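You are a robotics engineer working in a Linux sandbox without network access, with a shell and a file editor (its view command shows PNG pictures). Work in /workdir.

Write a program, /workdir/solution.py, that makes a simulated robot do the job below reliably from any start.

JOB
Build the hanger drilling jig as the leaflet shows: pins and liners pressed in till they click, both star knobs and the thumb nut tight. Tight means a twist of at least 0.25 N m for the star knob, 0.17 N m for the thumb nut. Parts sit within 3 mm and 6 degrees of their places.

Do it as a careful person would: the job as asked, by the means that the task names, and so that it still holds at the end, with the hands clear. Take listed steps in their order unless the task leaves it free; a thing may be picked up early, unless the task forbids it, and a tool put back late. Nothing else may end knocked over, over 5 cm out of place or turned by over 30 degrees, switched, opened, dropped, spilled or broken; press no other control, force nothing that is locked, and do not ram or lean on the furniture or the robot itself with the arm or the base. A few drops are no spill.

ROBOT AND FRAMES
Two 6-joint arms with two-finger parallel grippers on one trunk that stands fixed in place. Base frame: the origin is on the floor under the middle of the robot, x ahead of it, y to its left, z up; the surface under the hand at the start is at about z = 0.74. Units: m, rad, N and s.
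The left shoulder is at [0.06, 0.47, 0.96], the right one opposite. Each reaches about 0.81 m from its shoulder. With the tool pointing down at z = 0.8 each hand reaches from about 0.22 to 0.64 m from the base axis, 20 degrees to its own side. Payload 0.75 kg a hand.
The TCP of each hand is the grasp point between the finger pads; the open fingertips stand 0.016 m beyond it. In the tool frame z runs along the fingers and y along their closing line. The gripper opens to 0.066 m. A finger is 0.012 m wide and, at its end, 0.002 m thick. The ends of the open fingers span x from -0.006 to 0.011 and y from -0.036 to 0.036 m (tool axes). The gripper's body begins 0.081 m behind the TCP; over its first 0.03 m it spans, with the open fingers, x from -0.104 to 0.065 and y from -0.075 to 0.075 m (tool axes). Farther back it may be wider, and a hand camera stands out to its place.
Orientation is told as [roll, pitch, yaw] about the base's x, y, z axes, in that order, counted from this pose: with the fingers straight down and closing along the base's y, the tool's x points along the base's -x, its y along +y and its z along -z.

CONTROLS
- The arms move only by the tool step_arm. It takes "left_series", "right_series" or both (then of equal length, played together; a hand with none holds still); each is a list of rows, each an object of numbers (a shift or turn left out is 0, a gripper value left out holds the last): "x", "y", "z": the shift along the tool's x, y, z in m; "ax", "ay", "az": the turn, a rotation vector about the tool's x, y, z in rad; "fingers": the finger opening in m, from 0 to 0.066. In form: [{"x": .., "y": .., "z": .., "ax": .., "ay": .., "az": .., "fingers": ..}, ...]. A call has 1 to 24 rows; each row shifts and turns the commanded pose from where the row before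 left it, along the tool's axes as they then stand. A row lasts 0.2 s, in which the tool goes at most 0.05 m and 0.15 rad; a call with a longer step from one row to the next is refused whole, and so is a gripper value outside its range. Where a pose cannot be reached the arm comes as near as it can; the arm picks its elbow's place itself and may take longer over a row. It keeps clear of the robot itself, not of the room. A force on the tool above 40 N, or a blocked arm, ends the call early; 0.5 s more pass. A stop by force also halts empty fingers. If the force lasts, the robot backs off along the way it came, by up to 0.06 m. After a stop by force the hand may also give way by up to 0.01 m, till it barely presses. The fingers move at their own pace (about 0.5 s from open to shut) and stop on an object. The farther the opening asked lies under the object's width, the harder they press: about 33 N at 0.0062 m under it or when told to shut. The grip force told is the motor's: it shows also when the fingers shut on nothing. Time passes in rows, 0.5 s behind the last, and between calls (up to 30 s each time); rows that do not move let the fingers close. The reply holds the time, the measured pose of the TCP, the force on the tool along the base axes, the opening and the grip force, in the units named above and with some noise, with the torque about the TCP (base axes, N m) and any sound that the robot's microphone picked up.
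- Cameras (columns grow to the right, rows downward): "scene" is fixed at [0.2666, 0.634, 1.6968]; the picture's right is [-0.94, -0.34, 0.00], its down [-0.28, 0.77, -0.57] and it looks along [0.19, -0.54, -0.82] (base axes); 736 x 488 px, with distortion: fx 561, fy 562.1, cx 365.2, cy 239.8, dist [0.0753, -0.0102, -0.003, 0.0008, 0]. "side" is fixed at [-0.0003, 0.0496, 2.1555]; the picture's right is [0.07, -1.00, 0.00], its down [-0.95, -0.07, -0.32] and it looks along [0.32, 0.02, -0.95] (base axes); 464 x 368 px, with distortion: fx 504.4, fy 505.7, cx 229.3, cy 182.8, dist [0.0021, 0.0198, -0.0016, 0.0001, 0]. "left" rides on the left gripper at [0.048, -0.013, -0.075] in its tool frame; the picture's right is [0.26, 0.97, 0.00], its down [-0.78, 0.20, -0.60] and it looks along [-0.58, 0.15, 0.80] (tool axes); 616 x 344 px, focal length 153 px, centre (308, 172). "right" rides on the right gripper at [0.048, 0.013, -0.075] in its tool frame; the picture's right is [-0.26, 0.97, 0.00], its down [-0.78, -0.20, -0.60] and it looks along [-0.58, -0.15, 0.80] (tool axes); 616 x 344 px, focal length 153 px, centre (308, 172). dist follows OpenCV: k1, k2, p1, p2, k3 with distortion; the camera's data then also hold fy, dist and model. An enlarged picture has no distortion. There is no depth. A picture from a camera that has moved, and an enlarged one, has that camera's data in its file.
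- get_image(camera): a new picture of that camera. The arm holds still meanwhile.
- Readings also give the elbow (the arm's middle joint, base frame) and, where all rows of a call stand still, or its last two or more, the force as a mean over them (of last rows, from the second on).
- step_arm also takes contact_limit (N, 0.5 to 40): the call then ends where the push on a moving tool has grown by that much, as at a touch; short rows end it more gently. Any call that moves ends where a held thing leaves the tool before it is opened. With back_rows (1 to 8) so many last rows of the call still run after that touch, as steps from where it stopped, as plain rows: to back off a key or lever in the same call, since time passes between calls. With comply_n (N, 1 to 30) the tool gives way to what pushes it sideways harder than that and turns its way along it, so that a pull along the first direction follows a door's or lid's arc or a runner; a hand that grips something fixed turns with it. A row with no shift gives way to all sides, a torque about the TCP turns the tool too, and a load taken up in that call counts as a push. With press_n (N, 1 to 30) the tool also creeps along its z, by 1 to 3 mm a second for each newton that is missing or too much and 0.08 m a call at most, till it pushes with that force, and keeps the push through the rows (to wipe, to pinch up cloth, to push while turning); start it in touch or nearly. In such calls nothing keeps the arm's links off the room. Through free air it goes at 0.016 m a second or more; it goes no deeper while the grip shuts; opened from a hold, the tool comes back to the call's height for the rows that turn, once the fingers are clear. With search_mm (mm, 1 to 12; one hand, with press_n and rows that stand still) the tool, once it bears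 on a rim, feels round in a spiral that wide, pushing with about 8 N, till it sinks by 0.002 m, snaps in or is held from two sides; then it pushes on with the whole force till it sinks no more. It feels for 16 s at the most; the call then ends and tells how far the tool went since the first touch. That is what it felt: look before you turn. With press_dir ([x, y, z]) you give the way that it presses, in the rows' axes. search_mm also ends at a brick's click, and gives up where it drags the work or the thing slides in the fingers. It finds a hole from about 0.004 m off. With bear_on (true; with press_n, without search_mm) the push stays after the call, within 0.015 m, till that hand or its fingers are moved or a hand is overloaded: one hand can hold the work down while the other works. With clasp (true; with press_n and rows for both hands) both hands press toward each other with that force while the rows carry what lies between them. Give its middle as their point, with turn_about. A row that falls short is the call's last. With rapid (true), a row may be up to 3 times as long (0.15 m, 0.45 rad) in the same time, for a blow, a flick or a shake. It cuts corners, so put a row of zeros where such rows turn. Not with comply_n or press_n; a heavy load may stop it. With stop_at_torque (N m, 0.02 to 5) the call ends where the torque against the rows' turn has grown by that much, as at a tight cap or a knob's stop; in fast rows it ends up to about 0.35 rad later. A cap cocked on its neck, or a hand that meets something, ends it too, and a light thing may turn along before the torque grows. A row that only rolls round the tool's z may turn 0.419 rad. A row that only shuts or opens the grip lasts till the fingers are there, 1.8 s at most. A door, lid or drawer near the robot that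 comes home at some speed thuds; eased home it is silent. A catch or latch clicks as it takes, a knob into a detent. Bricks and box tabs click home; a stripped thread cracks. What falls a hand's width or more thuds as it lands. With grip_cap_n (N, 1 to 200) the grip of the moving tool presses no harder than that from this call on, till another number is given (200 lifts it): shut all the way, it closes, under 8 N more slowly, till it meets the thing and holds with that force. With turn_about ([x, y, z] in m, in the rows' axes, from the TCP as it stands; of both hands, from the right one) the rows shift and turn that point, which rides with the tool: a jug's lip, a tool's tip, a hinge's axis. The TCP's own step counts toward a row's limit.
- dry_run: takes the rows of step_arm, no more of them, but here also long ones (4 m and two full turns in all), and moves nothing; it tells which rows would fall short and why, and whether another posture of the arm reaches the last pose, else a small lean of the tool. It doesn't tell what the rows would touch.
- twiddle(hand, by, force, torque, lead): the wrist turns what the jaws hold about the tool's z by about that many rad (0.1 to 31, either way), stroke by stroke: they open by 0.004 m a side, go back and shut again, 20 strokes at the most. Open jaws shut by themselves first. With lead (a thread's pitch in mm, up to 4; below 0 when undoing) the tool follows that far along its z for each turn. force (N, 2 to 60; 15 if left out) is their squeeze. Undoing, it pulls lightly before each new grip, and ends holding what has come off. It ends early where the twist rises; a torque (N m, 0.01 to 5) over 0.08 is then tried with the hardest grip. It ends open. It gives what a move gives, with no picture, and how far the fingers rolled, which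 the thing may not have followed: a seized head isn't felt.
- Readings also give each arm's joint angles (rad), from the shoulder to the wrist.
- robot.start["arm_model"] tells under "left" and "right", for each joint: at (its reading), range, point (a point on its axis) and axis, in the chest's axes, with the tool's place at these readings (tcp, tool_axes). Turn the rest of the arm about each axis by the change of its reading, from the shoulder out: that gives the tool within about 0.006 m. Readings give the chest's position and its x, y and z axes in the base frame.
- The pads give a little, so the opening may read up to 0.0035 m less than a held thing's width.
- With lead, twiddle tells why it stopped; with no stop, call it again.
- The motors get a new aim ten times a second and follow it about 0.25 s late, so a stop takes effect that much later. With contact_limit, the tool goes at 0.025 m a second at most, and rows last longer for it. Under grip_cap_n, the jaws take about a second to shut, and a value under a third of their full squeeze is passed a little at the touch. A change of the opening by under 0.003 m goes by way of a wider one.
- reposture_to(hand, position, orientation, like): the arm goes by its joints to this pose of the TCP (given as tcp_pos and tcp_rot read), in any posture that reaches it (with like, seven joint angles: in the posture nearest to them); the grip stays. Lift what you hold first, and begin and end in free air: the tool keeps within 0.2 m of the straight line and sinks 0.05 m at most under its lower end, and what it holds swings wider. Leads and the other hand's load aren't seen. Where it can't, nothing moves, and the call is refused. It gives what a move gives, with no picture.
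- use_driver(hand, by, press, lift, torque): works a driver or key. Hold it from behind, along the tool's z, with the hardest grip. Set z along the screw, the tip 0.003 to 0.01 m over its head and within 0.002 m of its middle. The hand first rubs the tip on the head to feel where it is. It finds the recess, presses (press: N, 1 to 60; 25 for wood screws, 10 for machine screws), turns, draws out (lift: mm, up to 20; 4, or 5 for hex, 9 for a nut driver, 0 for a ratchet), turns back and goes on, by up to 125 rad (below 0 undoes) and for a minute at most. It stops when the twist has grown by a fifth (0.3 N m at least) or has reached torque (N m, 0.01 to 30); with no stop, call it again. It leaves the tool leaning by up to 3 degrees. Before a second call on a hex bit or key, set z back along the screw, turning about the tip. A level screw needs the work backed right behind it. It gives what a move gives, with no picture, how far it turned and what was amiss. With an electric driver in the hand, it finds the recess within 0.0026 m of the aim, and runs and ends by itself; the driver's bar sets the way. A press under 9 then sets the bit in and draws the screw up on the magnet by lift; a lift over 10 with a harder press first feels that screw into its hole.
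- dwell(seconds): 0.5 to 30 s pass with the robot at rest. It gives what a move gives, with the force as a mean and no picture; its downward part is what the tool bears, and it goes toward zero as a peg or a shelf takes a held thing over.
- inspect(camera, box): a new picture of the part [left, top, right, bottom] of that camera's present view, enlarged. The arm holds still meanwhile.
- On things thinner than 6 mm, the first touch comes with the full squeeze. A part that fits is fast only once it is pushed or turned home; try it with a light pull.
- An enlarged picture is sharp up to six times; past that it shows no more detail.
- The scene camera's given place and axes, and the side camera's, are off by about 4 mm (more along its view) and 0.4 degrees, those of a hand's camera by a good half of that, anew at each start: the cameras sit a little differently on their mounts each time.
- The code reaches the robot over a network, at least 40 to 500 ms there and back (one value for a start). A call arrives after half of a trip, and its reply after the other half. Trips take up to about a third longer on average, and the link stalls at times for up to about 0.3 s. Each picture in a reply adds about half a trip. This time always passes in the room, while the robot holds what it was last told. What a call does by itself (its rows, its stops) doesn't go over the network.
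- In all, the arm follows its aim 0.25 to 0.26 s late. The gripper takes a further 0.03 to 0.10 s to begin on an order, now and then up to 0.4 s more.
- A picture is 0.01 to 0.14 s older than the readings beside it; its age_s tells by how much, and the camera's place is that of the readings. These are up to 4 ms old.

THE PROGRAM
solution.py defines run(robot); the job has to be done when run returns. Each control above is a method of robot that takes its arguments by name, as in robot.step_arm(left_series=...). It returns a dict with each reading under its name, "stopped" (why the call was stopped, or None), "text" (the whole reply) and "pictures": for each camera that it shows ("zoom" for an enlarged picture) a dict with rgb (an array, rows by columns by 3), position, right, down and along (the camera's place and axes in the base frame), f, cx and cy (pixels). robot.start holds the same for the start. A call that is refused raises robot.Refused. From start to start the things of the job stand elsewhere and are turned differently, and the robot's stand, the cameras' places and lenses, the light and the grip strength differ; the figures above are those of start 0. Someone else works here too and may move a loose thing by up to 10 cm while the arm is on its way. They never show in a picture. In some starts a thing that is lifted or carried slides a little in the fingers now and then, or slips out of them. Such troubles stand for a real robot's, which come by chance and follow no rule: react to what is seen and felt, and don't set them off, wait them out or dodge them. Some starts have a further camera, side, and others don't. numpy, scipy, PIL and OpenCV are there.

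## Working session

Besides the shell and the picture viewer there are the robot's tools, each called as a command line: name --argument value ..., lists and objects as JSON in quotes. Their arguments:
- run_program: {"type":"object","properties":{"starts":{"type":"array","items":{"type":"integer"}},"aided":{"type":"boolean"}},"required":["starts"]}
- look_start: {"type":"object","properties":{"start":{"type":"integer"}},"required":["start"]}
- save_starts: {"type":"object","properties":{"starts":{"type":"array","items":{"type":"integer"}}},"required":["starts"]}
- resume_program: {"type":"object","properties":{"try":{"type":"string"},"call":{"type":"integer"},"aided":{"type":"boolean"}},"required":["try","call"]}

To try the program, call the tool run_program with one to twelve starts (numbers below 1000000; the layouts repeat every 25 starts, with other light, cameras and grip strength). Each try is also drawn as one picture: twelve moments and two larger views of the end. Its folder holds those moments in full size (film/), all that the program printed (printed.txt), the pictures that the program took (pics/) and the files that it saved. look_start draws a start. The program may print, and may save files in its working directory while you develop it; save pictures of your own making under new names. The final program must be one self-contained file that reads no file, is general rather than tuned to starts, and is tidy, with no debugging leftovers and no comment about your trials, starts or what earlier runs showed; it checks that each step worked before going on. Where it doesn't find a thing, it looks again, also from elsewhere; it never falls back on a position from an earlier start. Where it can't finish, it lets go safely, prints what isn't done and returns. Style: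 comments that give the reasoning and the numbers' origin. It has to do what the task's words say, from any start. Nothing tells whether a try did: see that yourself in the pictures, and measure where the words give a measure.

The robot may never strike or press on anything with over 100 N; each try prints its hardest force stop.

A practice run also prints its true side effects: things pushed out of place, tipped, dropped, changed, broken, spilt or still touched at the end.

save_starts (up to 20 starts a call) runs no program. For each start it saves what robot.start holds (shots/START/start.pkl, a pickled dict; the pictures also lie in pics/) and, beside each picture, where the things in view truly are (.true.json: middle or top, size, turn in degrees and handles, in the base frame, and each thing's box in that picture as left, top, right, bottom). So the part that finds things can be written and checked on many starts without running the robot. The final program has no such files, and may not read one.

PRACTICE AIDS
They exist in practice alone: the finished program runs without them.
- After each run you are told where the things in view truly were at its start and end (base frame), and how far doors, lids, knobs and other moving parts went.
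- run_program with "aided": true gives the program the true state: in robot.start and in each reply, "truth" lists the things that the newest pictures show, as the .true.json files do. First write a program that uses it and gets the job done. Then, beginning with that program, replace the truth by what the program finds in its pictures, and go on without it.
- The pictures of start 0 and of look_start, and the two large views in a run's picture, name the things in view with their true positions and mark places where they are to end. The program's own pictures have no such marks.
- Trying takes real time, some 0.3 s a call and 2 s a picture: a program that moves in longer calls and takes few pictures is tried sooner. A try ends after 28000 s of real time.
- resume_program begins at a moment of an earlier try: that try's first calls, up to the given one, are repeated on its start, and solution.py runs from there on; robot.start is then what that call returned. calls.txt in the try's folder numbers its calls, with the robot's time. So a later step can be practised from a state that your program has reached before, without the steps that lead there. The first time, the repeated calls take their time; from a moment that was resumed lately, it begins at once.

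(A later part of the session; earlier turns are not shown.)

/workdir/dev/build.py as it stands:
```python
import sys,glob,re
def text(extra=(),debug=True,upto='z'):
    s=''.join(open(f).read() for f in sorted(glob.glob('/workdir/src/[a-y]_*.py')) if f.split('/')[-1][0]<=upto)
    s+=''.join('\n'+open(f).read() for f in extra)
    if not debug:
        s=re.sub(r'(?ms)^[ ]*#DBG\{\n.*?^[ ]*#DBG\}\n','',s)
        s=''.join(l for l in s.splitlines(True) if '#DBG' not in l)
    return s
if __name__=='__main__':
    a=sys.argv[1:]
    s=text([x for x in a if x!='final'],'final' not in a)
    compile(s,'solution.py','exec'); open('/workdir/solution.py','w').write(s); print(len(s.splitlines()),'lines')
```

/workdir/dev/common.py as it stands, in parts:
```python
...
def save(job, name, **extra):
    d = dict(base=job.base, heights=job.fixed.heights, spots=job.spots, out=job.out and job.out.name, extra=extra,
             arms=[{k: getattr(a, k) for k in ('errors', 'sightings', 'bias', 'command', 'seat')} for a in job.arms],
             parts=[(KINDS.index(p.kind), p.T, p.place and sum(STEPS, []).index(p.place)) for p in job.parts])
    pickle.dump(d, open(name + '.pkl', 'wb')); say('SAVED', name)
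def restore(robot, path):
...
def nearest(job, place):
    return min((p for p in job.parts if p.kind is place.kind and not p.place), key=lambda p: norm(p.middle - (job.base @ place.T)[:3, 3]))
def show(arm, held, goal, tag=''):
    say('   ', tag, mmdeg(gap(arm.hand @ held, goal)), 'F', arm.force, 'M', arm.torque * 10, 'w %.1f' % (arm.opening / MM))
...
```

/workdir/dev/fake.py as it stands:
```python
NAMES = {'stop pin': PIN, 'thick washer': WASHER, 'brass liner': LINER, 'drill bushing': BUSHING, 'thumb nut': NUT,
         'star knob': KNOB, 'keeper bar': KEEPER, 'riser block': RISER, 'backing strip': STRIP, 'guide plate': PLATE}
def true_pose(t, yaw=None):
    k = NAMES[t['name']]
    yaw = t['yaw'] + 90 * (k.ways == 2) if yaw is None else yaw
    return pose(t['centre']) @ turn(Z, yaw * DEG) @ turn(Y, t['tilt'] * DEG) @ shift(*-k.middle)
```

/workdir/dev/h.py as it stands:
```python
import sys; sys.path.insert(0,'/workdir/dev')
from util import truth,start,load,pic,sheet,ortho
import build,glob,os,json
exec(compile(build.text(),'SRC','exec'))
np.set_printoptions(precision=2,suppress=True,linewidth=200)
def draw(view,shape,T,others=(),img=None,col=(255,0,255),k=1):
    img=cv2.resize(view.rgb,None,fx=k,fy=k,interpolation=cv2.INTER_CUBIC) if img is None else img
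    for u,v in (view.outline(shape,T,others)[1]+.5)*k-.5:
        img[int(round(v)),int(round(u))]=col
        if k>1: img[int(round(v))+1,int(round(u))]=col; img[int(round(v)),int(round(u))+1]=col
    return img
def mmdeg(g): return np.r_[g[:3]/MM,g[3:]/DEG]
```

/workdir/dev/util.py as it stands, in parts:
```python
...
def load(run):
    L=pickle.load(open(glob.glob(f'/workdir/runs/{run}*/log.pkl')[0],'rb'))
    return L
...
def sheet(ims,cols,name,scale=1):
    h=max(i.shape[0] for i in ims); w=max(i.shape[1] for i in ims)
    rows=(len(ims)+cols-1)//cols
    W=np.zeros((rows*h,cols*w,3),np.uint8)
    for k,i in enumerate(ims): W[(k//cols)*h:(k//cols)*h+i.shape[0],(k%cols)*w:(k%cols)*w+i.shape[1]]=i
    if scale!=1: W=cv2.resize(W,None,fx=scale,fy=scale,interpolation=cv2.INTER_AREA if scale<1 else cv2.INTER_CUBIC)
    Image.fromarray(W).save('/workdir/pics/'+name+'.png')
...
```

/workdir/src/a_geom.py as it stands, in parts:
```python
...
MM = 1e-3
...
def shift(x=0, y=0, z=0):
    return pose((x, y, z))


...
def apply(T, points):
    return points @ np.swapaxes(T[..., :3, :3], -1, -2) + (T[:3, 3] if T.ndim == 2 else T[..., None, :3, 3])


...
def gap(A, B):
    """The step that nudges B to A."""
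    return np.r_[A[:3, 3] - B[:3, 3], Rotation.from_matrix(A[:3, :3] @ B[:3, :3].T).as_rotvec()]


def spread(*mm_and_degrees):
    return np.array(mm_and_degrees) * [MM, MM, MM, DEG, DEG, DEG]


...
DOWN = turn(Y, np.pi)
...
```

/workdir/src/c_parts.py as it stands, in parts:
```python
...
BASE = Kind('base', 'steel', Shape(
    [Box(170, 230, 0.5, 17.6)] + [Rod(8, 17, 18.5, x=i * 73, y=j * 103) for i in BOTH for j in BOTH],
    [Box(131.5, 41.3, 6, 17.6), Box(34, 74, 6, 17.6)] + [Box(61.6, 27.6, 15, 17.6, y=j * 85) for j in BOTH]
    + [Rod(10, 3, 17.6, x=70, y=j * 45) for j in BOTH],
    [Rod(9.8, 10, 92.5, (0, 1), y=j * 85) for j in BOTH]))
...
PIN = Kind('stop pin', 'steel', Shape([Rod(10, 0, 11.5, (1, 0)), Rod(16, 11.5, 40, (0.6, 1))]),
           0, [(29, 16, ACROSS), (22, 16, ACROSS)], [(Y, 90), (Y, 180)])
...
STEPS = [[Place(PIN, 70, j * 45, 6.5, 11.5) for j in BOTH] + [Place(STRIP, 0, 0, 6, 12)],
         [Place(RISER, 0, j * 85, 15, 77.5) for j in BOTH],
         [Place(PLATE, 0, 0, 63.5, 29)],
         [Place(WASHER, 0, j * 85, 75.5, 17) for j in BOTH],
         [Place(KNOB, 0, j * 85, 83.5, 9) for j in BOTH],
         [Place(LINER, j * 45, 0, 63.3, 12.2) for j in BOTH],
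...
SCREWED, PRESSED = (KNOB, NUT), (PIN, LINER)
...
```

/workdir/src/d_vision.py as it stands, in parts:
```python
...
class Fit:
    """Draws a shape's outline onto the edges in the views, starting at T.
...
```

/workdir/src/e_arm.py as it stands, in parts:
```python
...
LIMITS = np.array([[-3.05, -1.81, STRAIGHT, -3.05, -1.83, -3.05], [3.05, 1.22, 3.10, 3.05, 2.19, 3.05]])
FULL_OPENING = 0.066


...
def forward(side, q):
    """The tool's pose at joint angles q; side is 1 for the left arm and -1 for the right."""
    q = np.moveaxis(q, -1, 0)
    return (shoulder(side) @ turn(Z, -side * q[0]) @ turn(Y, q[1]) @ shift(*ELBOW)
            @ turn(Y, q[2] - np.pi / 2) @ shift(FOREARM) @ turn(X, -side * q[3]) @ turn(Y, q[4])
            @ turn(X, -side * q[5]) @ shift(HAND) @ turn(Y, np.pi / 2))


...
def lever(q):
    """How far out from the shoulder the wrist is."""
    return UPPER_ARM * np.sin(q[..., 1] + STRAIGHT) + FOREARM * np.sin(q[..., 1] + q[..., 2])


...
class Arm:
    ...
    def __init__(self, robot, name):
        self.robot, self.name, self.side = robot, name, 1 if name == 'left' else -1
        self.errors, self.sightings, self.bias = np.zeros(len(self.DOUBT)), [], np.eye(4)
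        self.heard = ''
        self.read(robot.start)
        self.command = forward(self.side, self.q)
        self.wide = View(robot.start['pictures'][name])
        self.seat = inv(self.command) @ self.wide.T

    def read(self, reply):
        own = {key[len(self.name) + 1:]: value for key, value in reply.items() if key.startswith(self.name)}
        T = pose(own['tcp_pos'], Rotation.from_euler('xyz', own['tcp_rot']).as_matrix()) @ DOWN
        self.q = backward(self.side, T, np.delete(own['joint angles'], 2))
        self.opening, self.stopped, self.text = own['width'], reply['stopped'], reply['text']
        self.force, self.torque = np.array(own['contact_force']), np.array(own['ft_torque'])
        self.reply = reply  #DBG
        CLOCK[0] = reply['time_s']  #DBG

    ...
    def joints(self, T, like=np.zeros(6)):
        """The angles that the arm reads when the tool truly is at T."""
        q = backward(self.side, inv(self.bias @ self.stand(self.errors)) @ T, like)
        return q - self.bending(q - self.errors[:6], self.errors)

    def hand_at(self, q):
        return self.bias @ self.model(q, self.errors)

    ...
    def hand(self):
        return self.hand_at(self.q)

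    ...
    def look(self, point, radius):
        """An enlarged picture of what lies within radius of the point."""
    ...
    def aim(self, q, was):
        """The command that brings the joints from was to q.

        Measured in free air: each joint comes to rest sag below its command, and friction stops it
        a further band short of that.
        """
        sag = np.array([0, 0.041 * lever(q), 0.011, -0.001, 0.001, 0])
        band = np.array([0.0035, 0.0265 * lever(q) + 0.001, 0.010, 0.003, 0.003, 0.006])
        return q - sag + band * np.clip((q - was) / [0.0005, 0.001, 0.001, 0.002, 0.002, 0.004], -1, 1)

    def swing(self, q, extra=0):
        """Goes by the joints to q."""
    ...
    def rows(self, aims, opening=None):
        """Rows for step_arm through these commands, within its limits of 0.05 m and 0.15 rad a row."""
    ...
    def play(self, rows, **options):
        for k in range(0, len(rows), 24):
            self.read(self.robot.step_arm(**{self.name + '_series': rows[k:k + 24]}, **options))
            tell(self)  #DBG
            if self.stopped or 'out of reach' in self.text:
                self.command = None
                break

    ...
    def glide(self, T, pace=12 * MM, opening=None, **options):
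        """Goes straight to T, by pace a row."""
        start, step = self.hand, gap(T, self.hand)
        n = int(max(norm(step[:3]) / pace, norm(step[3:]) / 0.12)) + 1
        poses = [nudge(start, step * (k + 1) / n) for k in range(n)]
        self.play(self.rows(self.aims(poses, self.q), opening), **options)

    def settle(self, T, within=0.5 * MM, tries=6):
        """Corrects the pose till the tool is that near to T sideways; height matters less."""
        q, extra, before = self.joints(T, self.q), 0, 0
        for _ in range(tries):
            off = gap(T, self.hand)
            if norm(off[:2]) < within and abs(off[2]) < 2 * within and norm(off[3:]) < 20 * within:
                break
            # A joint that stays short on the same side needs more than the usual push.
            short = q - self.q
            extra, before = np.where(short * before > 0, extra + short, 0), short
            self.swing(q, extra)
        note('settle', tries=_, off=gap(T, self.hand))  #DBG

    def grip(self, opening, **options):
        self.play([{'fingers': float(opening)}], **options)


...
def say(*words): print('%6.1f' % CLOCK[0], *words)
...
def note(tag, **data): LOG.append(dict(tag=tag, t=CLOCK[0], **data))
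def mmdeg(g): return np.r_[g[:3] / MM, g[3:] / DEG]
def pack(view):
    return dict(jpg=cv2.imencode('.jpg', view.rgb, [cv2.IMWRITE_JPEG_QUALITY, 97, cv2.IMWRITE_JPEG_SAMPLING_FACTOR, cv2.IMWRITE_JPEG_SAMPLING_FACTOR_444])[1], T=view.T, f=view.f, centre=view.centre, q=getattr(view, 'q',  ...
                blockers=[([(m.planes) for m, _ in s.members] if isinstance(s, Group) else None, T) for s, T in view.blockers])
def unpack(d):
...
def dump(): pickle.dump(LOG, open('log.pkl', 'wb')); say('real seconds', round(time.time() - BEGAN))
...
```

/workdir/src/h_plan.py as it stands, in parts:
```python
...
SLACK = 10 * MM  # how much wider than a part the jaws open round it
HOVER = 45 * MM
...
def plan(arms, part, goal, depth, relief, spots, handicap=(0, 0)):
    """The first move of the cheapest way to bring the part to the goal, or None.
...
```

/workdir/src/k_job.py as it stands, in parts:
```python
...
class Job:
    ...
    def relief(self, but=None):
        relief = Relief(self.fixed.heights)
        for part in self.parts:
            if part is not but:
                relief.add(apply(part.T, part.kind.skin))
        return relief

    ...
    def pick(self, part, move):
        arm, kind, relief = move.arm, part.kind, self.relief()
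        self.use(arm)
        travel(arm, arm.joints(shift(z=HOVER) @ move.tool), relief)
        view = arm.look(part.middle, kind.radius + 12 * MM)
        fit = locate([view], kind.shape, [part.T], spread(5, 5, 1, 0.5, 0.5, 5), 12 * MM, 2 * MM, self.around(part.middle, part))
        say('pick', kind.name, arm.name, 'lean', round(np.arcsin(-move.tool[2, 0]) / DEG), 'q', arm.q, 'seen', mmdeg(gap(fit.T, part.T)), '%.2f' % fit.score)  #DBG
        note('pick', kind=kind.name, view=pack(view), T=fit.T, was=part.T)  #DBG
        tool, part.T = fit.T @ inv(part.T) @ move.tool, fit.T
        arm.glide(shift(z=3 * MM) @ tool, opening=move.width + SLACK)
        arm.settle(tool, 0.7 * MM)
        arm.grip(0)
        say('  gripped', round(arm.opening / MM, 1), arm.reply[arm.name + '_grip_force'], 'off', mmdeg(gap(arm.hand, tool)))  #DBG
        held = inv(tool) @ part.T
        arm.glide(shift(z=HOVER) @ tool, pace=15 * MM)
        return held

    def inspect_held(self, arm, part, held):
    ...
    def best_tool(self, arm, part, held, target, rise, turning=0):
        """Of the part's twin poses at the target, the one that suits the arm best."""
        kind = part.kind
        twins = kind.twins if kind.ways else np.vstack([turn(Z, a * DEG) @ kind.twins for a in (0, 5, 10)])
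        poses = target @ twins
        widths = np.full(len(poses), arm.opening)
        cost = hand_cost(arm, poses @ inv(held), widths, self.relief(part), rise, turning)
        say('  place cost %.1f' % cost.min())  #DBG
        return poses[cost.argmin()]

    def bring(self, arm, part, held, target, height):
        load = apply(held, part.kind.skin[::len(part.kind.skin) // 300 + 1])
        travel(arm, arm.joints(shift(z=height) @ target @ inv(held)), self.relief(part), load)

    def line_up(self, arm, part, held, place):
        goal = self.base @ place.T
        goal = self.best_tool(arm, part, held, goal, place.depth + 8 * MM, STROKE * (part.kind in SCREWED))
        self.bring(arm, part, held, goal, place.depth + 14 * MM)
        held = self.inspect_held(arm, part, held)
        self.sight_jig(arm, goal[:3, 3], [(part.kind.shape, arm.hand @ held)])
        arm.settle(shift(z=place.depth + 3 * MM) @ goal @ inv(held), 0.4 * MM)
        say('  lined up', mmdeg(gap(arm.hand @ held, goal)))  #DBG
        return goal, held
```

```bash
cd /workdir && cat > dev/x3.py <<'E'
def run(robot):
    arm = Arm(robot, 'left')
    np.set_printoptions(precision=1, suppress=True, linewidth=200)
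    q0 = np.array([0.7, 0.25, 1.75, 0.4, 0.7, -1.0])
    def raw(aim, how):
        if how == 'r':
            T = forward(arm.side, aim); rpy = Rotation.from_matrix((T @ DOWN)[:3, :3]).as_euler('xyz')
            arm.read(robot.reposture_to(hand=arm.name, position=T[:3, 3].tolist(), orientation=rpy.tolist(), like=np.insert(aim, 2, 0).tolist())); arm.command = T
        else:
            arm.play(arm.rows([aim]))
        j = np.delete(arm.reply['left_joint angles'], 2)
        note('raw', how=how, aim=aim, q=arm.q, j=j, force=arm.force)
    try:
        raw(q0, 'r')
        for how in 'rs':
            for _ in range(4): raw(q0, how)
            d = np.array([1, 4, 2.5, 1.5, 1.5, 2]) * 1e-3
            a = q0
            for s in [1] * 8 + [-1] * 16 + [1] * 8:
                a = a + s * d; raw(a, how)
            for s in [6, -12, 12, -12, 6]:
                a = a + s * d; raw(a, how)
    finally:
        dump()
E
python3 dev/build.py dev/x3.py
```

```text
1101 lines
```

run_program --starts '[2]'

```text
start 2: the program ran to its end; ended at 68 s after 83 calls; force stops 0; side effects: none; picture: runs/017_start2/film.png
truly, at the start (base frame, m): backing strip middle [0.324, 0.209, 0.746], turned 70.0 degrees; guide plate middle [0.532, 0.259, 0.758], turned -15.0 degrees; riser block middle [0.297, 0.369, 0.764], turned -29.0 degrees; thick washer middle [0.324, -0.042, 0.744], turned 168.0 degrees; drill bushing middle [0.336, 0.109, 0.758], turned 138.0 degrees; riser block middle [0.32, 0.285, 0.764], turned -82.0 degrees; thick washer middle [0.317, -0.207, 0.744], turned -135.0 degrees; drill bushing middle [0.331, -0.272, 0.758], turned 37.0 degrees; keeper bar middle [0.398, -0.076, 0.751], turned -11.0 degrees; stop pin middle [0.382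, 0.136, 0.76], turned 83.0 degrees; star knob middle [0.514, -0.273, 0.754], turned -38.0 degrees; brass liner middle [0.4, -0.178, 0.75], turned -135.0 degrees; stop pin middle [0.483, -0.071, 0.76], turned 0.0 degrees; star knob middle [0.317, 0.017, 0.754], turned 98.0 degrees; brass liner middle [0.371, 0.005, 0.75], turned -107.0 degrees; thumb nut middle [0.324, -0.131, 0.749], turned 83.0 degrees
truly, at the end (base frame, m): backing strip middle [0.324, 0.209, 0.746], turned 70.0 degrees; guide plate middle [0.532, 0.259, 0.758], turned -15.0 degrees; riser block middle [0.297, 0.369, 0.764], turned -29.0 degrees; thick washer middle [0.324, -0.042, 0.744], turned 168.0 degrees; drill bushing middle [0.336, 0.109, 0.758], turned 138.0 degrees; riser block middle [0.32, 0.285, 0.764], turned -82.0 degrees; thick washer middle [0.317, -0.207, 0.744], turned -135.0 degrees; drill bushing middle [0.331, -0.272, 0.758], turned 37.0 degrees; keeper bar middle [0.398, -0.076, 0.751], turned -11.0 degrees; stop pin middle [0.382, 0.136, 0.76], turned 83.0 degrees; star knob middle [0.514, -0.273, 0.754], turned -38.0 degrees; brass liner middle [0.4, -0.178, 0.75], turned -135.0 degrees; stop pin middle [0.483, -0.071, 0.76], turned 0.0 degrees; star knob middle [0.317, 0.017, 0.754], turned 98.0 degrees; brass liner middle [0.371, 0.005, 0.75], turned -107.0 degrees; thumb nut middle [0.324, -0.131, 0.749], turned 83.0 degrees
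  68.3 real seconds 73
```

```bash
cd /workdir && python3 - <<'E'
import sys; sys.path.insert(0,'dev')
from h import *
np.set_printoptions(precision=1)
L=[e for e in load('017') if e['tag']=='raw']
q0=L[0]['aim']
for e in L:
    print('%5.1f'%e['t'],e['how'],'aim',' '.join('%6.1f'%v for v in (e['aim']-q0)*1e3),' q',' '.join('%6.1f'%v for v in (e['q']-q0)*1e3),' j',' '.join('%4.0f'%v for v in (e['j']-q0)*1e3))
E
```

```text
  2.2 r aim    0.0    0.0    0.0    0.0    0.0    0.0  q    4.6   14.8   -0.7   -3.8    9.5    6.1  j    3   15   -3   -4   12    5
  3.0 r aim    0.0    0.0    0.0    0.0    0.0    0.0  q    4.4   15.0   -0.7   -2.4   10.1    3.1  j    3   15   -1   -4   12    3
  3.8 r aim    0.0    0.0    0.0    0.0    0.0    0.0  q    4.0   15.3   -0.5   -1.4   10.8    3.6  j    3   15   -1   -2   12    3
  4.6 r aim    0.0    0.0    0.0    0.0    0.0    0.0  q    3.8   15.2   -0.1   -1.2   10.5    3.2  j    3   15   -1   -2   12    3
  5.5 r aim    0.0    0.0    0.0    0.0    0.0    0.0  q    3.7   15.2    0.4   -0.9   10.2    2.7  j    3   15   -1   -2   12    3
  6.3 r aim    1.0    4.0    2.5    1.5    1.5    2.0  q    2.9   15.6    5.9    2.3    1.4   -1.6  j    3   15    6    0    3    0
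  7.1 r aim    2.0    8.0    5.0    3.0    3.0    4.0  q    3.5   15.5    8.7   -0.1    0.1    5.0  j    3   15    8    0    2    3
  7.9 r aim    3.0   12.0    7.5    4.5    4.5    6.0  q    2.3   18.6   12.2    0.7    4.7    1.8  j    3   17   13    0    3    3
  8.7 r aim    4.0   16.0   10.0    6.0    6.0    8.0  q    3.0   22.3   15.3    2.0    5.6    7.0  j    3   22   13    0    7    9
  9.5 r aim    5.0   20.0   12.5    7.5    7.5   10.0  q    3.5   25.0   19.1    5.2    2.4    7.8  j    3   26   18    3    5    9
 10.3 r aim    6.0   24.0   15.0    9.0    9.0   12.0  q    4.0   29.9   20.1    4.7   12.4    7.9  j    3   31   18    3   16    7
 11.1 r aim    7.0   28.0   17.5   10.5   10.5   14.0  q    3.4   33.1   21.3    7.6   11.5    8.3  j    3   33   22    7   10    7
 11.9 r aim    8.0   32.0   20.0   12.0   12.0   16.0  q    3.4   41.3   23.1    9.6   18.6    8.0  j    3   41   23    8   21    9
 12.6 r aim    7.0   28.0   17.5   10.5   10.5   14.0  q    4.3   41.9   22.0   11.9   16.4    9.1  j    3   41   23   12   16    9
 13.4 r aim    6.0   24.0   15.0    9.0    9.0   12.0  q    3.1   42.0   21.7   11.7   12.5    6.6  j    3   41   23   10   12    9
 14.2 r aim    5.0   20.0   12.5    7.5    7.5   10.0  q    4.2   41.4   23.3    2.4   10.7   11.3  j    3   41   23    1   12   12
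 15.1 r aim    4.0   16.0   10.0    6.0    6.0    8.0  q    4.2   42.1   20.8   -0.0   14.1   11.7  j    3   41   23    0   14   12
 15.8 r aim    3.0   12.0    7.5    4.5    4.5    6.0  q    3.7   40.4   22.9    4.9    5.4    5.4  j    3   40   22    3    7    7
 16.6 r aim    2.0    8.0    5.0    3.0    3.0    4.0  q    4.4   37.6   21.6   -2.9    6.2    7.4  j    3   38   22   -2    7    7
 17.4 r aim    1.0    4.0    2.5    1.5    1.5    2.0  q    3.8   34.4   15.6    0.0    3.9   -0.1  j    3   34   16   -2    3    2
 18.2 r aim    0.0    0.0    0.0    0.0    0.0    0.0  q    3.8   32.3   11.7   -2.2    9.8    2.2  j    3   33   11   -2   10    2
 19.0 r aim   -1.0   -4.0   -2.5   -1.5   -1.5   -2.0  q    2.9   26.1   11.1   -3.8   -3.3    3.8  j    3   26   11   -7   -2    7
 19.8 r aim   -2.0   -8.0   -5.0   -3.0   -3.0   -4.0  q    3.2   22.7   10.0   -7.1   -2.3    6.0  j    3   22   11   -9   -2    7
 20.6 r aim   -3.0  -12.0   -7.5   -4.5   -4.5   -6.0  q    3.2   19.2    7.8   -9.3   -2.3    0.7  j    3   19    8   -9    0    0
 21.4 r aim   -4.0  -16.0  -10.0   -6.0   -6.0   -8.0  q    1.6   16.1    4.1   -9.8    1.9   -1.0  j    2   15    4   -9    3   -2
 22.3 r aim   -5.0  -20.0  -12.5   -7.5   -7.5  -10.0  q    0.6   10.6    3.3  -11.7   -2.3   -4.3  j    0   10    2  -13    0   -5
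 23.1 r aim   -6.0  -24.0  -15.0   -9.0   -9.0  -12.0  q   -0.9    7.0    0.8  -10.6   -3.3   -7.7  j    0    7    1  -13   -4   -7
 23.9 r aim   -7.0  -28.0  -17.5  -10.5  -10.5  -14.0  q   -5.1    2.3   -0.1   -5.7   -4.6  -19.6  j   -5    1    1   -7   -4  -19
 24.6 r aim   -8.0  -32.0  -20.0  -12.0  -12.0  -16.0  q   -5.4   -3.2   -1.6  -13.7  -13.7  -14.7  j   -5   -2   -3  -16  -12  -14
 25.4 r aim   -7.0  -28.0  -17.5  -10.5  -10.5  -14.0  q   -5.5   -3.1   -2.4  -14.1   -9.5  -14.6  j   -5   -4   -3  -16   -9  -14
 26.2 r aim   -6.0  -24.0  -15.0   -9.0   -9.0  -12.0  q   -5.5   -3.5   -2.7  -11.4   -8.8  -14.5  j   -5   -4   -3  -13   -9  -14
 27.1 r aim   -5.0  -20.0  -12.5   -7.5   -7.5  -10.0  q   -5.6   -4.0   -1.7   -6.4  -11.7  -16.9  j   -5   -4   -3   -9  -11  -16
 27.9 r aim   -4.0  -16.0  -10.0   -6.0   -6.0   -8.0  q   -5.6   -3.6   -2.4   -8.1   -7.9  -11.6  j   -5   -4   -3  -11   -7  -11
 28.6 r aim   -3.0  -12.0   -7.5   -4.5   -4.5   -6.0  q   -5.3   -3.8   -1.3   -7.5   -4.3  -10.8  j   -5   -2   -3   -9   -2  -11
 29.4 r aim   -2.0   -8.0   -5.0   -3.0   -3.0   -4.0  q   -5.0   -2.4   -3.1  -12.0   -1.7    2.3  j   -5   -2   -3  -13   -2    2
 30.2 r aim   -1.0   -4.0   -2.5   -1.5   -1.5   -2.0  q   -5.3   -0.5    3.7    0.5   -6.5   -1.4  j   -5    0    2   -2   -4    0
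 31.0 r aim    0.0    0.0    0.0    0.0    0.0    0.0  q   -4.9    6.9    3.4    1.1    1.6   -2.0  j   -5    7    4   -2    2    0
 31.9 r aim    6.0   24.0   15.0    9.0    9.0   12.0  q    2.8   29.1   18.3    3.3    8.3    5.3  j    3   29   18    1    9    7
 32.7 r aim   -6.0  -24.0  -15.0   -9.0   -9.0  -12.0  q   -1.1    4.5    6.9   -4.5   -5.9  -13.1  j   -2    5    8   -6   -7  -12
 33.6 r aim    6.0   24.0   15.0    9.0    9.0   12.0  q   -0.5   29.1   16.1    3.8    7.9    4.5  j    0   29   15    1   10    5
 34.4 r aim   -6.0  -24.0  -15.0   -9.0   -9.0  -12.0  q   -1.1    7.9   -1.0  -13.1    0.9   -6.2  j    0    7    1  -16    0   -4
 35.2 r aim    0.0    0.0   -0.0    0.0    0.0    0.0  q   -0.9    7.5    1.3   -7.5   -2.8   -1.4  j    0    8    1   -9   -2    0
 36.0 s aim    0.0    0.0    0.0    0.0    0.0    0.0  q   -0.9    8.4    0.1   -8.5    0.2   -0.8  j    0    8    2   -9   -2    0
 36.8 s aim    0.0    0.0    0.0    0.0    0.0    0.0  q   -0.4    8.3    1.8   -8.1   -1.4   -1.1  j    0    8    2   -9   -2    0
 37.6 s aim    0.0    0.0    0.0    0.0    0.0    0.0  q   -0.4    8.1    2.7   -7.7   -2.1   -1.6  j    0    8    2   -9   -2    0
 38.4 s aim    0.0    0.0    0.0    0.0    0.0    0.0  q   -0.4    8.4    3.0   -7.2   -2.1   -1.3  j    0    8    2   -9   -2    0
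 39.2 s aim    1.0    4.0    2.5    1.5    1.5    2.0  q    0.2    9.8    3.2    0.5    1.5    0.2  j    0   10    4    0    2   -2
 40.0 s aim    2.0    8.0    5.0    3.0    3.0    4.0  q   -0.5   12.4    7.1   -1.3    4.0    0.1  j    0   12    8   -4    3    2
 40.8 s aim    3.0   12.0    7.5    4.5    4.5    6.0  q   -0.7   18.4    9.8    0.4   10.7   -2.0  j    0   19    9   -2   10    0
 41.6 s aim    4.0   16.0   10.0    6.0    6.0    8.0  q   -0.3   24.1   12.1    4.4    7.4    2.8  j    0   24   13    3    7    3
 42.4 s aim    5.0   20.0   12.5    7.5    7.5   10.0  q    0.3   25.9   18.1    9.0    2.0    1.3  j    2   26   18    7    2    3
 43.2 s aim    6.0   24.0   15.0    9.0    9.0   12.0  q    0.4   32.9   17.6    6.5   11.7    7.7  j    2   33   18    7   10    7
 44.0 s aim    7.0   28.0   17.5   10.5   10.5   14.0  q    2.0   34.2   21.2    8.3    8.8    6.4  j    2   34   22    7    9    7
 44.8 s aim    8.0   32.0   20.0   12.0   12.0   16.0  q    2.5   40.7   24.0    9.3   14.3    9.2  j    3   41   23    7   16   10
 45.6 s aim    7.0   28.0   17.5   10.5   10.5   14.0  q    2.3   41.6   23.1    7.7   16.2    8.3  j    3   41   23    5   16   12
 46.4 s aim    6.0   24.0   15.0    9.0    9.0   12.0  q    3.1   40.6   24.3    7.4   12.3   11.1  j    3   41   23    7   14   12
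 47.2 s aim    5.0   20.0   12.5    7.5    7.5   10.0  q    2.6   41.9   22.3    7.5   11.0    8.2  j    3   41   23    7   10    9
 48.0 s aim    4.0   16.0   10.0    6.0    6.0    8.0  q    2.5   42.0   21.9    7.4   11.4    8.3  j    3   41   23    7   10    9
 48.8 s aim    3.0   12.0    7.5    4.5    4.5    6.0  q    2.7   41.4   21.2    5.1    7.2    8.9  j    3   41   22    5    7    9
 49.6 s aim    2.0    8.0    5.0    3.0    3.0    4.0  q    2.3   41.1   19.3    0.7    7.1    8.8  j    3   40   22    0    7    9
 50.4 s aim    1.0    4.0    2.5    1.5    1.5    2.0  q    3.0   36.5   15.4   -0.9    5.5    9.0  j    3   36   16    0    5    9
 51.2 s aim    0.0    0.0    0.0    0.0    0.0    0.0  q    2.4   28.6   14.9    0.8    2.5    1.2  j    3   29   15   -2    5    3
 52.0 s aim   -1.0   -4.0   -2.5   -1.5   -1.5   -2.0  q    1.5   28.5    9.7   -1.6    6.6    0.1  j    3   28    9   -6    7    3
 52.8 s aim   -2.0   -8.0   -5.0   -3.0   -3.0   -4.0  q    2.7   26.7    6.6   -3.9    4.3   -2.6  j    2   28    6   -4    5   -5
 53.6 s aim   -3.0  -12.0   -7.5   -4.5   -4.5   -6.0  q    2.3   21.1    3.2  -10.9    3.2    1.5  j    2   21    4  -11    3    2
 54.4 s aim   -4.0  -16.0  -10.0   -6.0   -6.0   -8.0  q    0.7   17.5    1.6   -6.0    3.9   -9.6  j    2   17    2   -9    3   -5
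 55.2 s aim   -5.0  -20.0  -12.5   -7.5   -7.5  -10.0  q    0.6   13.8   -1.8   -9.4   -1.2   -6.2  j    0   14   -1   -9    0   -5
 56.2 s aim   -6.0  -24.0  -15.0   -9.0   -9.0  -12.0  q   -3.1   10.2   -4.8   -9.2   -0.3  -14.4  j   -4   10   -5  -11    0  -14
 57.0 s aim   -7.0  -28.0  -17.5  -10.5  -10.5  -14.0  q   -3.2    3.3   -6.1  -14.2   -6.3  -11.2  j   -4    5   -6  -14   -5  -12
 57.8 s aim   -8.0  -32.0  -20.0  -12.0  -12.0  -16.0  q   -3.3    1.0   -7.2  -21.9   -6.0   -5.7  j   -4    1   -8  -23   -5   -5
 58.6 s aim   -7.0  -28.0  -17.5  -10.5  -10.5  -14.0  q   -3.6    1.0   -7.8  -15.9  -10.1  -14.7  j   -4    1   -8  -18  -11  -12
 59.4 s aim   -6.0  -24.0  -15.0   -9.0   -9.0  -12.0  q   -3.5    0.6   -7.0  -10.0  -10.4  -13.4  j   -4    1   -8  -11   -9  -14
 60.2 s aim   -5.0  -20.0  -12.5   -7.5   -7.5  -10.0  q   -3.5    0.9   -9.0  -10.8   -8.9  -12.4  j   -4    1   -8  -11  -11  -12
 61.0 s aim   -4.0  -16.0  -10.0   -6.0   -6.0   -8.0  q   -3.3    0.1   -4.1   -6.3   -8.5  -12.4  j   -4    1   -5   -9   -7  -11
 61.8 s aim   -3.0  -12.0   -7.5   -4.5   -4.5   -6.0  q   -3.5    1.2   -1.1   -4.5   -8.0  -12.7  j   -4    1   -1   -6   -9  -11
 62.6 s aim   -2.0   -8.0   -5.0   -3.0   -3.0   -4.0  q   -3.6    1.1   -0.1   -4.7   -1.4  -11.9  j   -4    1    1   -6   -2  -12
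 63.4 s aim   -1.0   -4.0   -2.5   -1.5   -1.5   -2.0  q   -3.9    0.7    2.3   -3.0   -2.7   -7.7  j   -4    1    1   -7    0   -5
 64.2 s aim    0.0    0.0    0.0    0.0    0.0    0.0  q   -3.4    6.5    3.7    6.4    0.3  -10.4  j   -4    7    6    7   -2  -11
 65.0 s aim    6.0   24.0   15.0    9.0    9.0   12.0  q    0.3   30.2   15.8    3.8    9.5    8.4  j    0   29   16    3    9    9
 65.8 s aim   -6.0  -24.0  -15.0   -9.0   -9.0  -12.0  q    0.1    3.0    4.3   -5.6   -4.3   -8.2  j    0    3    4   -7   -4   -7
 66.6 s aim    6.0   24.0   15.0    9.0    9.0   12.0  q   -0.2   26.3   19.0    3.6    8.7   11.0  j    0   28   20    3    9   10
 67.3 s aim   -6.0  -24.0  -15.0   -9.0   -9.0  -12.0  q   -2.0    1.3   11.4   -9.4   -9.1  -10.7  j   -2    1   11  -11   -7  -11
 68.3 s aim    0.0    0.0   -0.0    0.0    0.0    0.0  q   -3.1    5.9   11.1   -2.6   -4.8   -4.2  j   -4    7    9   -4   -4   -4
```

```bash
cd /workdir && python3 - <<'E'
import sys; sys.path.insert(0,'dev')
from h import *
np.set_printoptions(precision=2)
def jac(side,q):
    T = forward(side,q)
    return np.array([gap(forward(side, q + e * 1e-6), T) / 1e-6 for e in np.eye(6)]).T
rows=[]
for r in ('015','016'):
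  for e in load(r):
    if e['tag']=='push': s=1;q=e['q'];aim=e['aim']
    elif e['tag']=='swing': s=1 if e['arm']=='left' else -1;q=e['got'];aim=e['aim']
    else: continue
    tau=-jac(s,q).T@np.r_[e['force'],e['torque']]
    rows.append((e['tag']=='push',lever(q),np.sin(q[1]+q[2]),np.sin(q[1]+q[2]+q[4]),*(aim-q),*tau))
    if e['tag']=='push' or (r=='016' and e['t']>68): print(e['tag'],(aim-q)*1e3,tau)
R=np.array(rows,float)
for j in range(6):
    A=np.c_[R[:,4+j],R[:,1:4],np.ones(len(R))]
    c,*_=np.linalg.lstsq(A,R[:,10+j],rcond=None); print(j,c,(A@c-R[:,10+j]).std(),R[:,10+j].std())
E
```

```text
swing [ -0.77  -8.75 -25.84  -1.43   2.77   5.36] [ 0.67 -1.93 -4.52  0.1  -3.19  0.04]
swing [  6.69  -6.64 -18.05  -2.67   3.22   2.85] [ 0.03  1.44  0.32  0.09 -0.33  0.08]
swing [  6.7  -14.96   0.77  -1.94  -3.32  -0.73] [ 1.01  1.83  0.83  0.22  0.08 -0.07]
swing [  3.67 -40.76  -0.55  -1.1   -7.94   6.85] [ 0.   -0.39  2.87  0.12  2.63  0.07]
swing [  5.88 -38.9  -23.57   1.65   5.61   8.04] [ 0.23 -2.2   0.73  0.13  1.4   0.08]
swing [ -2.37  -7.15 -23.45  -2.73   7.31  -0.98] [ 0.36 -0.69 -3.    0.03 -2.4   0.01]
swing [ -4.79 -24.94  -5.64   2.86  -0.01  -8.66] [-0.48 -0.02  1.09 -0.19  1.05 -0.07]
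swing [ -3.1  -10.71   2.31   5.79  -4.96  -7.19] [-0.11  2.49  1.64 -0.01  0.43 -0.  ]
swing [-4.6  -7.58  0.15  5.12 -3.91 -7.63] [-0.02  3.18  1.48 -0.03  0.03 -0.06]
swing [-4.07 -4.05 -0.46  4.41 -5.81 -6.29] [-0.53  4.    1.8  -0.15 -0.05 -0.06]
swing [-4.09 -3.48  1.5   4.2  -9.33 -5.65] [-0.21  3.82  1.48 -0.06 -0.31 -0.03]
swing [-3.7   1.31 -0.36  3.62 -9.2  -4.29] [-0.46  5.26  2.14 -0.15 -0.24 -0.06]
swing [-2.03  2.96  3.81  3.56 -9.99 -3.45] [0.06 6.31 3.04 0.03 0.1  0.02]
push [ 0.67 24.81 -0.18 -1.02 15.75  0.76] [ 0.04  7.76  2.65 -0.01 -0.52 -0.08]
push [ 0.94 36.8  15.93 -3.6  20.1   0.86] [ 0.27 13.06  8.37  0.08  2.5  -0.06]
push [ 0.87 54.99 29.93 -3.17 27.61  0.71] [ 0.47 17.38 10.7  -0.02  2.3  -0.06]
push [ 0.73 73.93 44.61 -2.76 36.13  0.53] [ 0.23 22.13 14.63 -0.24  3.67 -0.04]
push [ 0.24 93.42 58.31 -2.19 45.28 -0.09] [ 0.39 23.35 12.43 -0.17  1.1  -0.03]
push [  0.01 123.3   70.45   2.06  55.29  -4.62] [ 0.16 -3.25 -4.85  0.05 -3.05 -0.08]
swing [  0.1  -23.67 -10.22   0.95  -1.39   0.13] [-0.11 -2.32 -2.08 -0.04 -0.9  -0.07]
push [  0.76  -1.57 -16.29  -2.99   2.09  -1.94] [ 0.45  2.21  0.04  0.1  -1.14  0.04]
0 [48.19  0.53 -0.1  -0.31  0.07] 0.5430625619779206 0.5881567160202137
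1 [110.66   3.04   0.69   1.68  -0.72] 3.044986831003245 4.1478934914753305
2 [161.24  -3.46   1.77   0.89   0.86] 2.297396539519147 3.410802917334569
3 [-1.13  0.26 -0.    0.27 -0.26] 0.1648356474307524 0.17847507194855794
4 [ 9.52 -4.35  0.91  1.31  0.45] 1.6843645628602992 1.7680011344247382
5 [ 1.84  0.05 -0.06  0.04  0.01] 0.06857574907144832 0.07548750826240182
```

```bash
cd /workdir && python3 - <<'E'
import sys; sys.path.insert(0,'dev')
from h import *
L=load('016'); d=pickle.load(open('runs/016_start2/s1.pkl','rb'))
ims=[]
for e in L:
    if 'view' in e:
        v=unpack(e['view'])
        if e['tag']=='jig': img=draw(v,BASE.shape,e['T'])
        else: img=draw(v,PIN.shape,e['T'])
        if e['tag']=='end': img=draw(v,BASE.shape,d['base'],[(PIN.shape,e['T'])],img=img,col=(0,255,255))
        ims.append(img)
sheet(ims,2,'a')
E
```

```text
(no output)
```

View /workdir/pics/a.png

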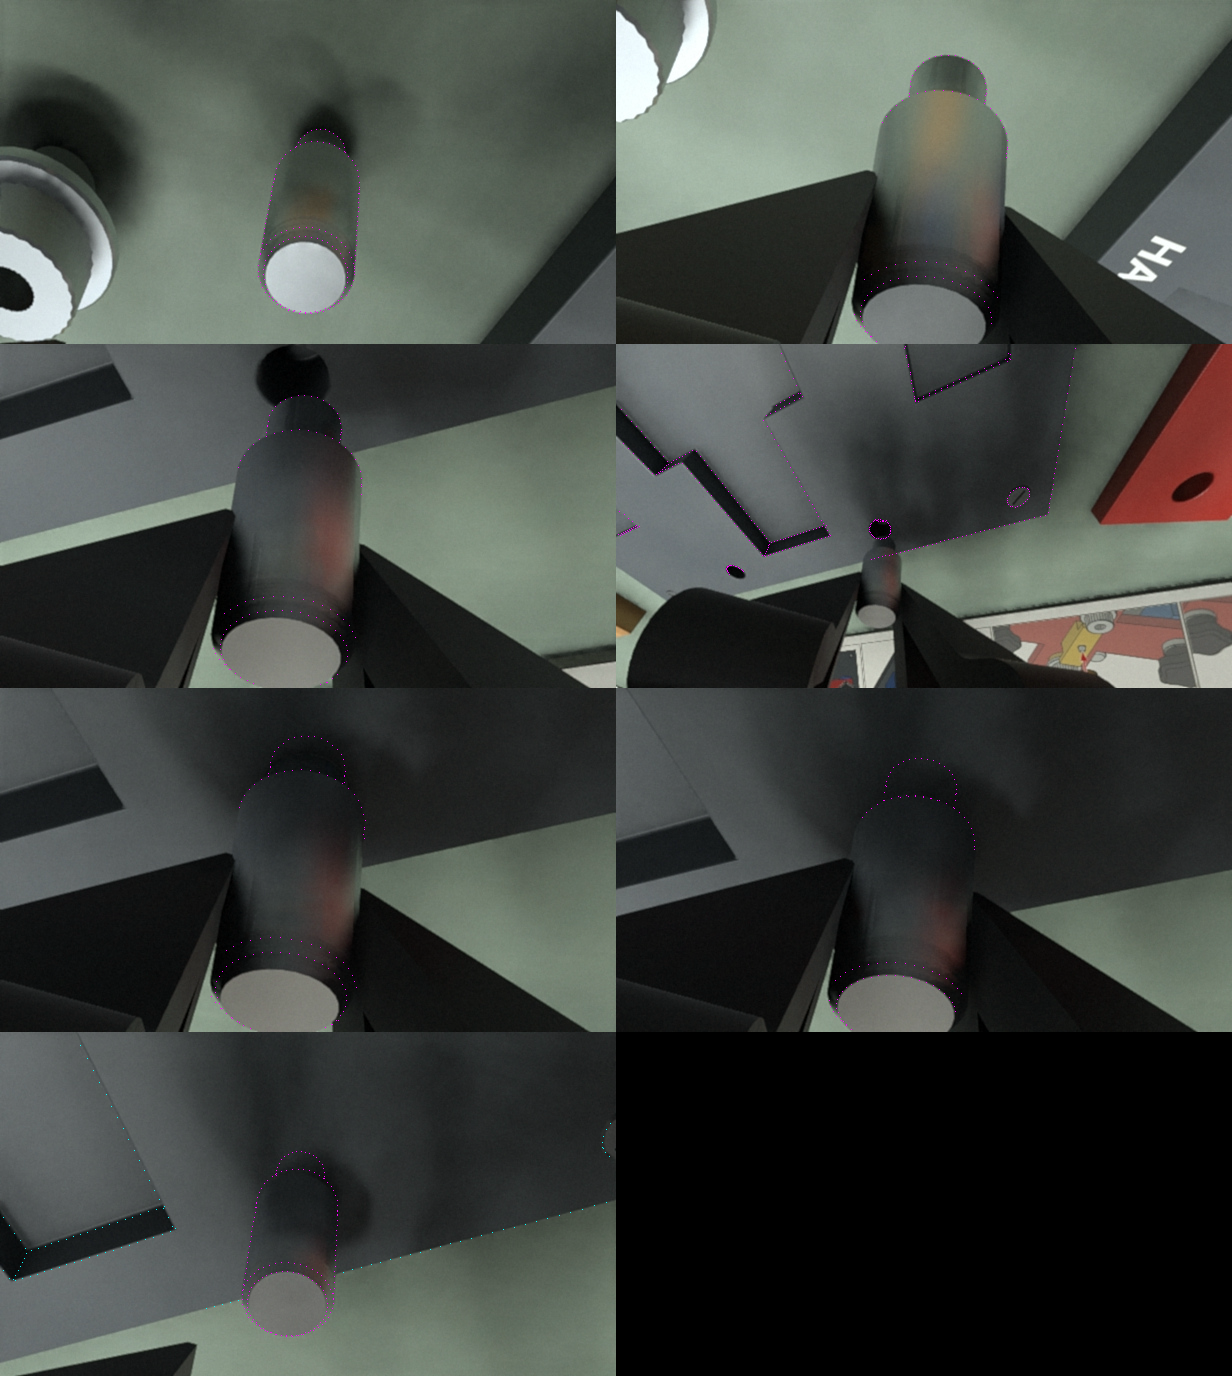

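```bash
cd /workdir && python3 - <<'E'
import re
s=open('src/e_arm.py').read()
s=s.replace('''FULL_OPENING = 0.066
''','''STIFFNESS = np.array([43, 265, 227, 10, 37, 10])  # N m a radian, from the forces read in test pushes
FULL_OPENING = 0.066
''')
old=s[s.index('    def settle('):s.index('    def grip(')]
new='''    def settle(self, T, within=MM, tries=3):
        """Corrects the pose till the tool is that near to T sideways; height matters less.

        Every move ends with a scatter of about 0.7 mm, so much less than a millimetre is not to be had.
        """
        q, extra, before = self.joints(T, self.q), 0, 0
        for _ in range(tries):
            off = gap(T, self.hand)
            if norm(off[:2]) < within and abs(off[2]) < 1.5 * within and norm(off[3:]) < 20 * within:
                break
            # A joint that stays short on the same side needs more than the usual push.
            short = q - self.q
            extra, before = np.where(short * before > 0, extra + short / 2, 0), short
            self.swing(q, extra)
        note('settle', tries=_, off=gap(T, self.hand))  #DBG

    def yielding(self, force, point):
        """How far the joints give way when the tool pushes with this force at the point."""
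        held = apply(inv(self.hand), point)
        moved = np.array([apply(self.hand_at(self.q + 1e-5 * e), held) for e in np.eye(6)])
        return (moved - point) / 1e-5 @ force / STIFFNESS

'''
s=s.replace(old,new)
s=s.replace('''        self.force, self.torque = np.array''','''        self.heard += ''.join(line for line in self.text.splitlines() if line.startswith('heard'))
        self.force, self.torque = np.array''')
s=s.replace('''        return q - sag + band * np.clip((q - was) / [0.0005, 0.001, 0.001, 0.002, 0.002, 0.004], -1, 1)''','''        return q - sag - self.burden + band * np.clip((q - was) / [0.0005, 0.001, 0.001, 0.002, 0.002, 0.004], -1, 1)''')
s=s.replace('''        self.heard = \'\'
''','''        self.heard, self.burden = \'\', 0
''')
s=s.replace("band = np.array([0.0035,","band = np.array([0.004,")
open('src/e_arm.py','w').write(s)
E
cat > dev/x4.py <<'E'
def down(arm): return inv(arm.hand)[:3, :3] @ [0, 0, -1.]
def truly(arm, kind, goal):
    th = [t for t in arm.robot.last.get('truth', []) if NAMES.get(t['name']) is kind]
    if th:
        t = min(th, key=lambda t: norm(np.array(t['centre']) - goal[:3, 3])); say('   truth', t['centre'], t['yaw'], t['tilt'])
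class Spy:
    def __init__(self, robot): self.robot, self.start, self.Refused, self.last = robot, robot.start, robot.Refused, {}
    def __getattr__(self, name):
        def call(**kw):
            r = getattr(self.robot, name)(**kw)
            if r.get('truth'): self.last = r
            return r
        return call
def search(arm, N, mm):
    arm.play([{}] * 2, press_n=N, press_dir=down(arm).tolist(), **({'search_mm': mm} if mm else {})); arm.command = None
def put(job, part, place, offset=0):
    kind = part.kind
    while True:
        move = plan(job.arms, part, job.base @ place.T, place.depth, job.relief(part), job.spots); arm = move.arm
        say('move', kind.name, arm.name, 'cost %.1f' % move.cost, move.last, move.target[:3, 3] * 1e3)
        held = job.pick(part, move)
        if move.last: break
        target = job.best_tool(arm, part, held, move.target, HOVER)
        job.bring(arm, part, held, target, 15 * MM); held = job.inspect_held(arm, part, held)
        arm.glide(shift(z=-2 * MM) @ target @ inv(held), 5 * MM); show(arm, held, target, 'down')
        part.T = arm.hand @ held; part.T[2, 3] = target[2, 3]
        arm.grip(move.width + SLACK); arm.glide(shift(z=HOVER) @ arm.hand, 15 * MM)
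    goal, held = job.line_up(arm, part, held, place); truly(arm, kind, goal)
    tool = goal @ inv(held); arm.heard = ''
    if kind in SCREWED: return arm, goal, held
    off = shift(offset, 0)
    if offset: arm.settle(shift(z=place.depth + 3 * MM) @ off @ tool)
    for attempt in range(4):
        arm.glide(shift(z=place.depth - 6 * MM) @ off @ tool, 2 * MM); show(arm, held, goal, 'enter')
        if arm.hand[2, 3] - tool[2, 3] < place.depth - 3 * MM: break
        if offset or attempt == 2:
            search(arm, 16 if kind in PRESSED else 8, 4); show(arm, held, goal, 'searched'); break
        arm.swing(arm.joints(shift(z=place.depth + 2 * MM) @ tool, arm.q)); arm.settle(shift(z=place.depth + 2 * MM) @ tool, tries=1); show(arm, held, goal, 'again')
    arm.glide(shift(z=-2 * MM) @ tool, 8 * MM); show(arm, held, goal, 'down')
    rest = arm.aim(arm.joints(tool, arm.q), arm.joints(shift(z=.01) @ tool, arm.q))
    for F in (10, 16, 22) if kind in PRESSED else (4,):
        if 'snap' in arm.heard: break
        aim = rest + arm.yielding([0, 0, -F], goal[:3, 3])
        arm.play(arm.rows([aim, aim])); show(arm, held, goal, 'F%d' % F)
    arm.swing(arm.q); show(arm, held, goal, 'eased')
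    arm.grip(min(move.width + SLACK, FULL_OPENING)); arm.glide(shift(z=max(HOVER, place.depth - 30 * MM)) @ tool, 15 * MM)
    view = arm.look(apply(goal, kind.middle), kind.radius + 25 * MM)
    jig = Fit([view], job.jig(), job.base, spread(2, 2, 2, .2, .2, .2), [(kind.shape, goal)], (8, 4))
    at = jig.T @ inv(job.base) @ goal
    fit = Fit([view], kind.shape, at, spread(.3, .3, 4, .3, .3, 1), [(job.jig(), jig.T)], (16, 8, 4))
    say('  END jig', mmdeg(gap(at, goal)), '%.2f' % jig.score, 'part', mmdeg(gap(fit.T, at)), '%.2f' % fit.score, fit.count); note('end', view=pack(view), T=fit.T, kind=kind.name, jig=jig.T)
    truly(arm, kind, goal)
    part.T, part.place = goal, place
def run(robot):
    job, _ = restore(Spy(robot), '/workdir/runs/016_start2/s0.pkl')
    try:
        for n, place in enumerate(sum(STEPS[:4], [])):
            put(job, nearest(job, place), place, 2.5 * MM * (n == 0)); save(job, 'p%d' % n)
        place = STEPS[4][1]; part = nearest(job, place)
        arm, goal, held = put(job, part, place); save(job, 'k', goal=goal, held=held, part=job.parts.index(part))
    finally:
        dump()
E
python3 - <<'E'
s=open('/workdir/src/k_job.py').read()
s=s.replace("arm.settle(tool, 0.7 * MM)","arm.settle(tool, 1.2 * MM)").replace("@ goal @ inv(held), 0.4 * MM)","@ goal @ inv(held))")
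open('/workdir/src/k_job.py','w').write(s)
E
python3 dev/build.py dev/fake.py dev/common.py dev/x4.py
```

```text
1190 lines
```

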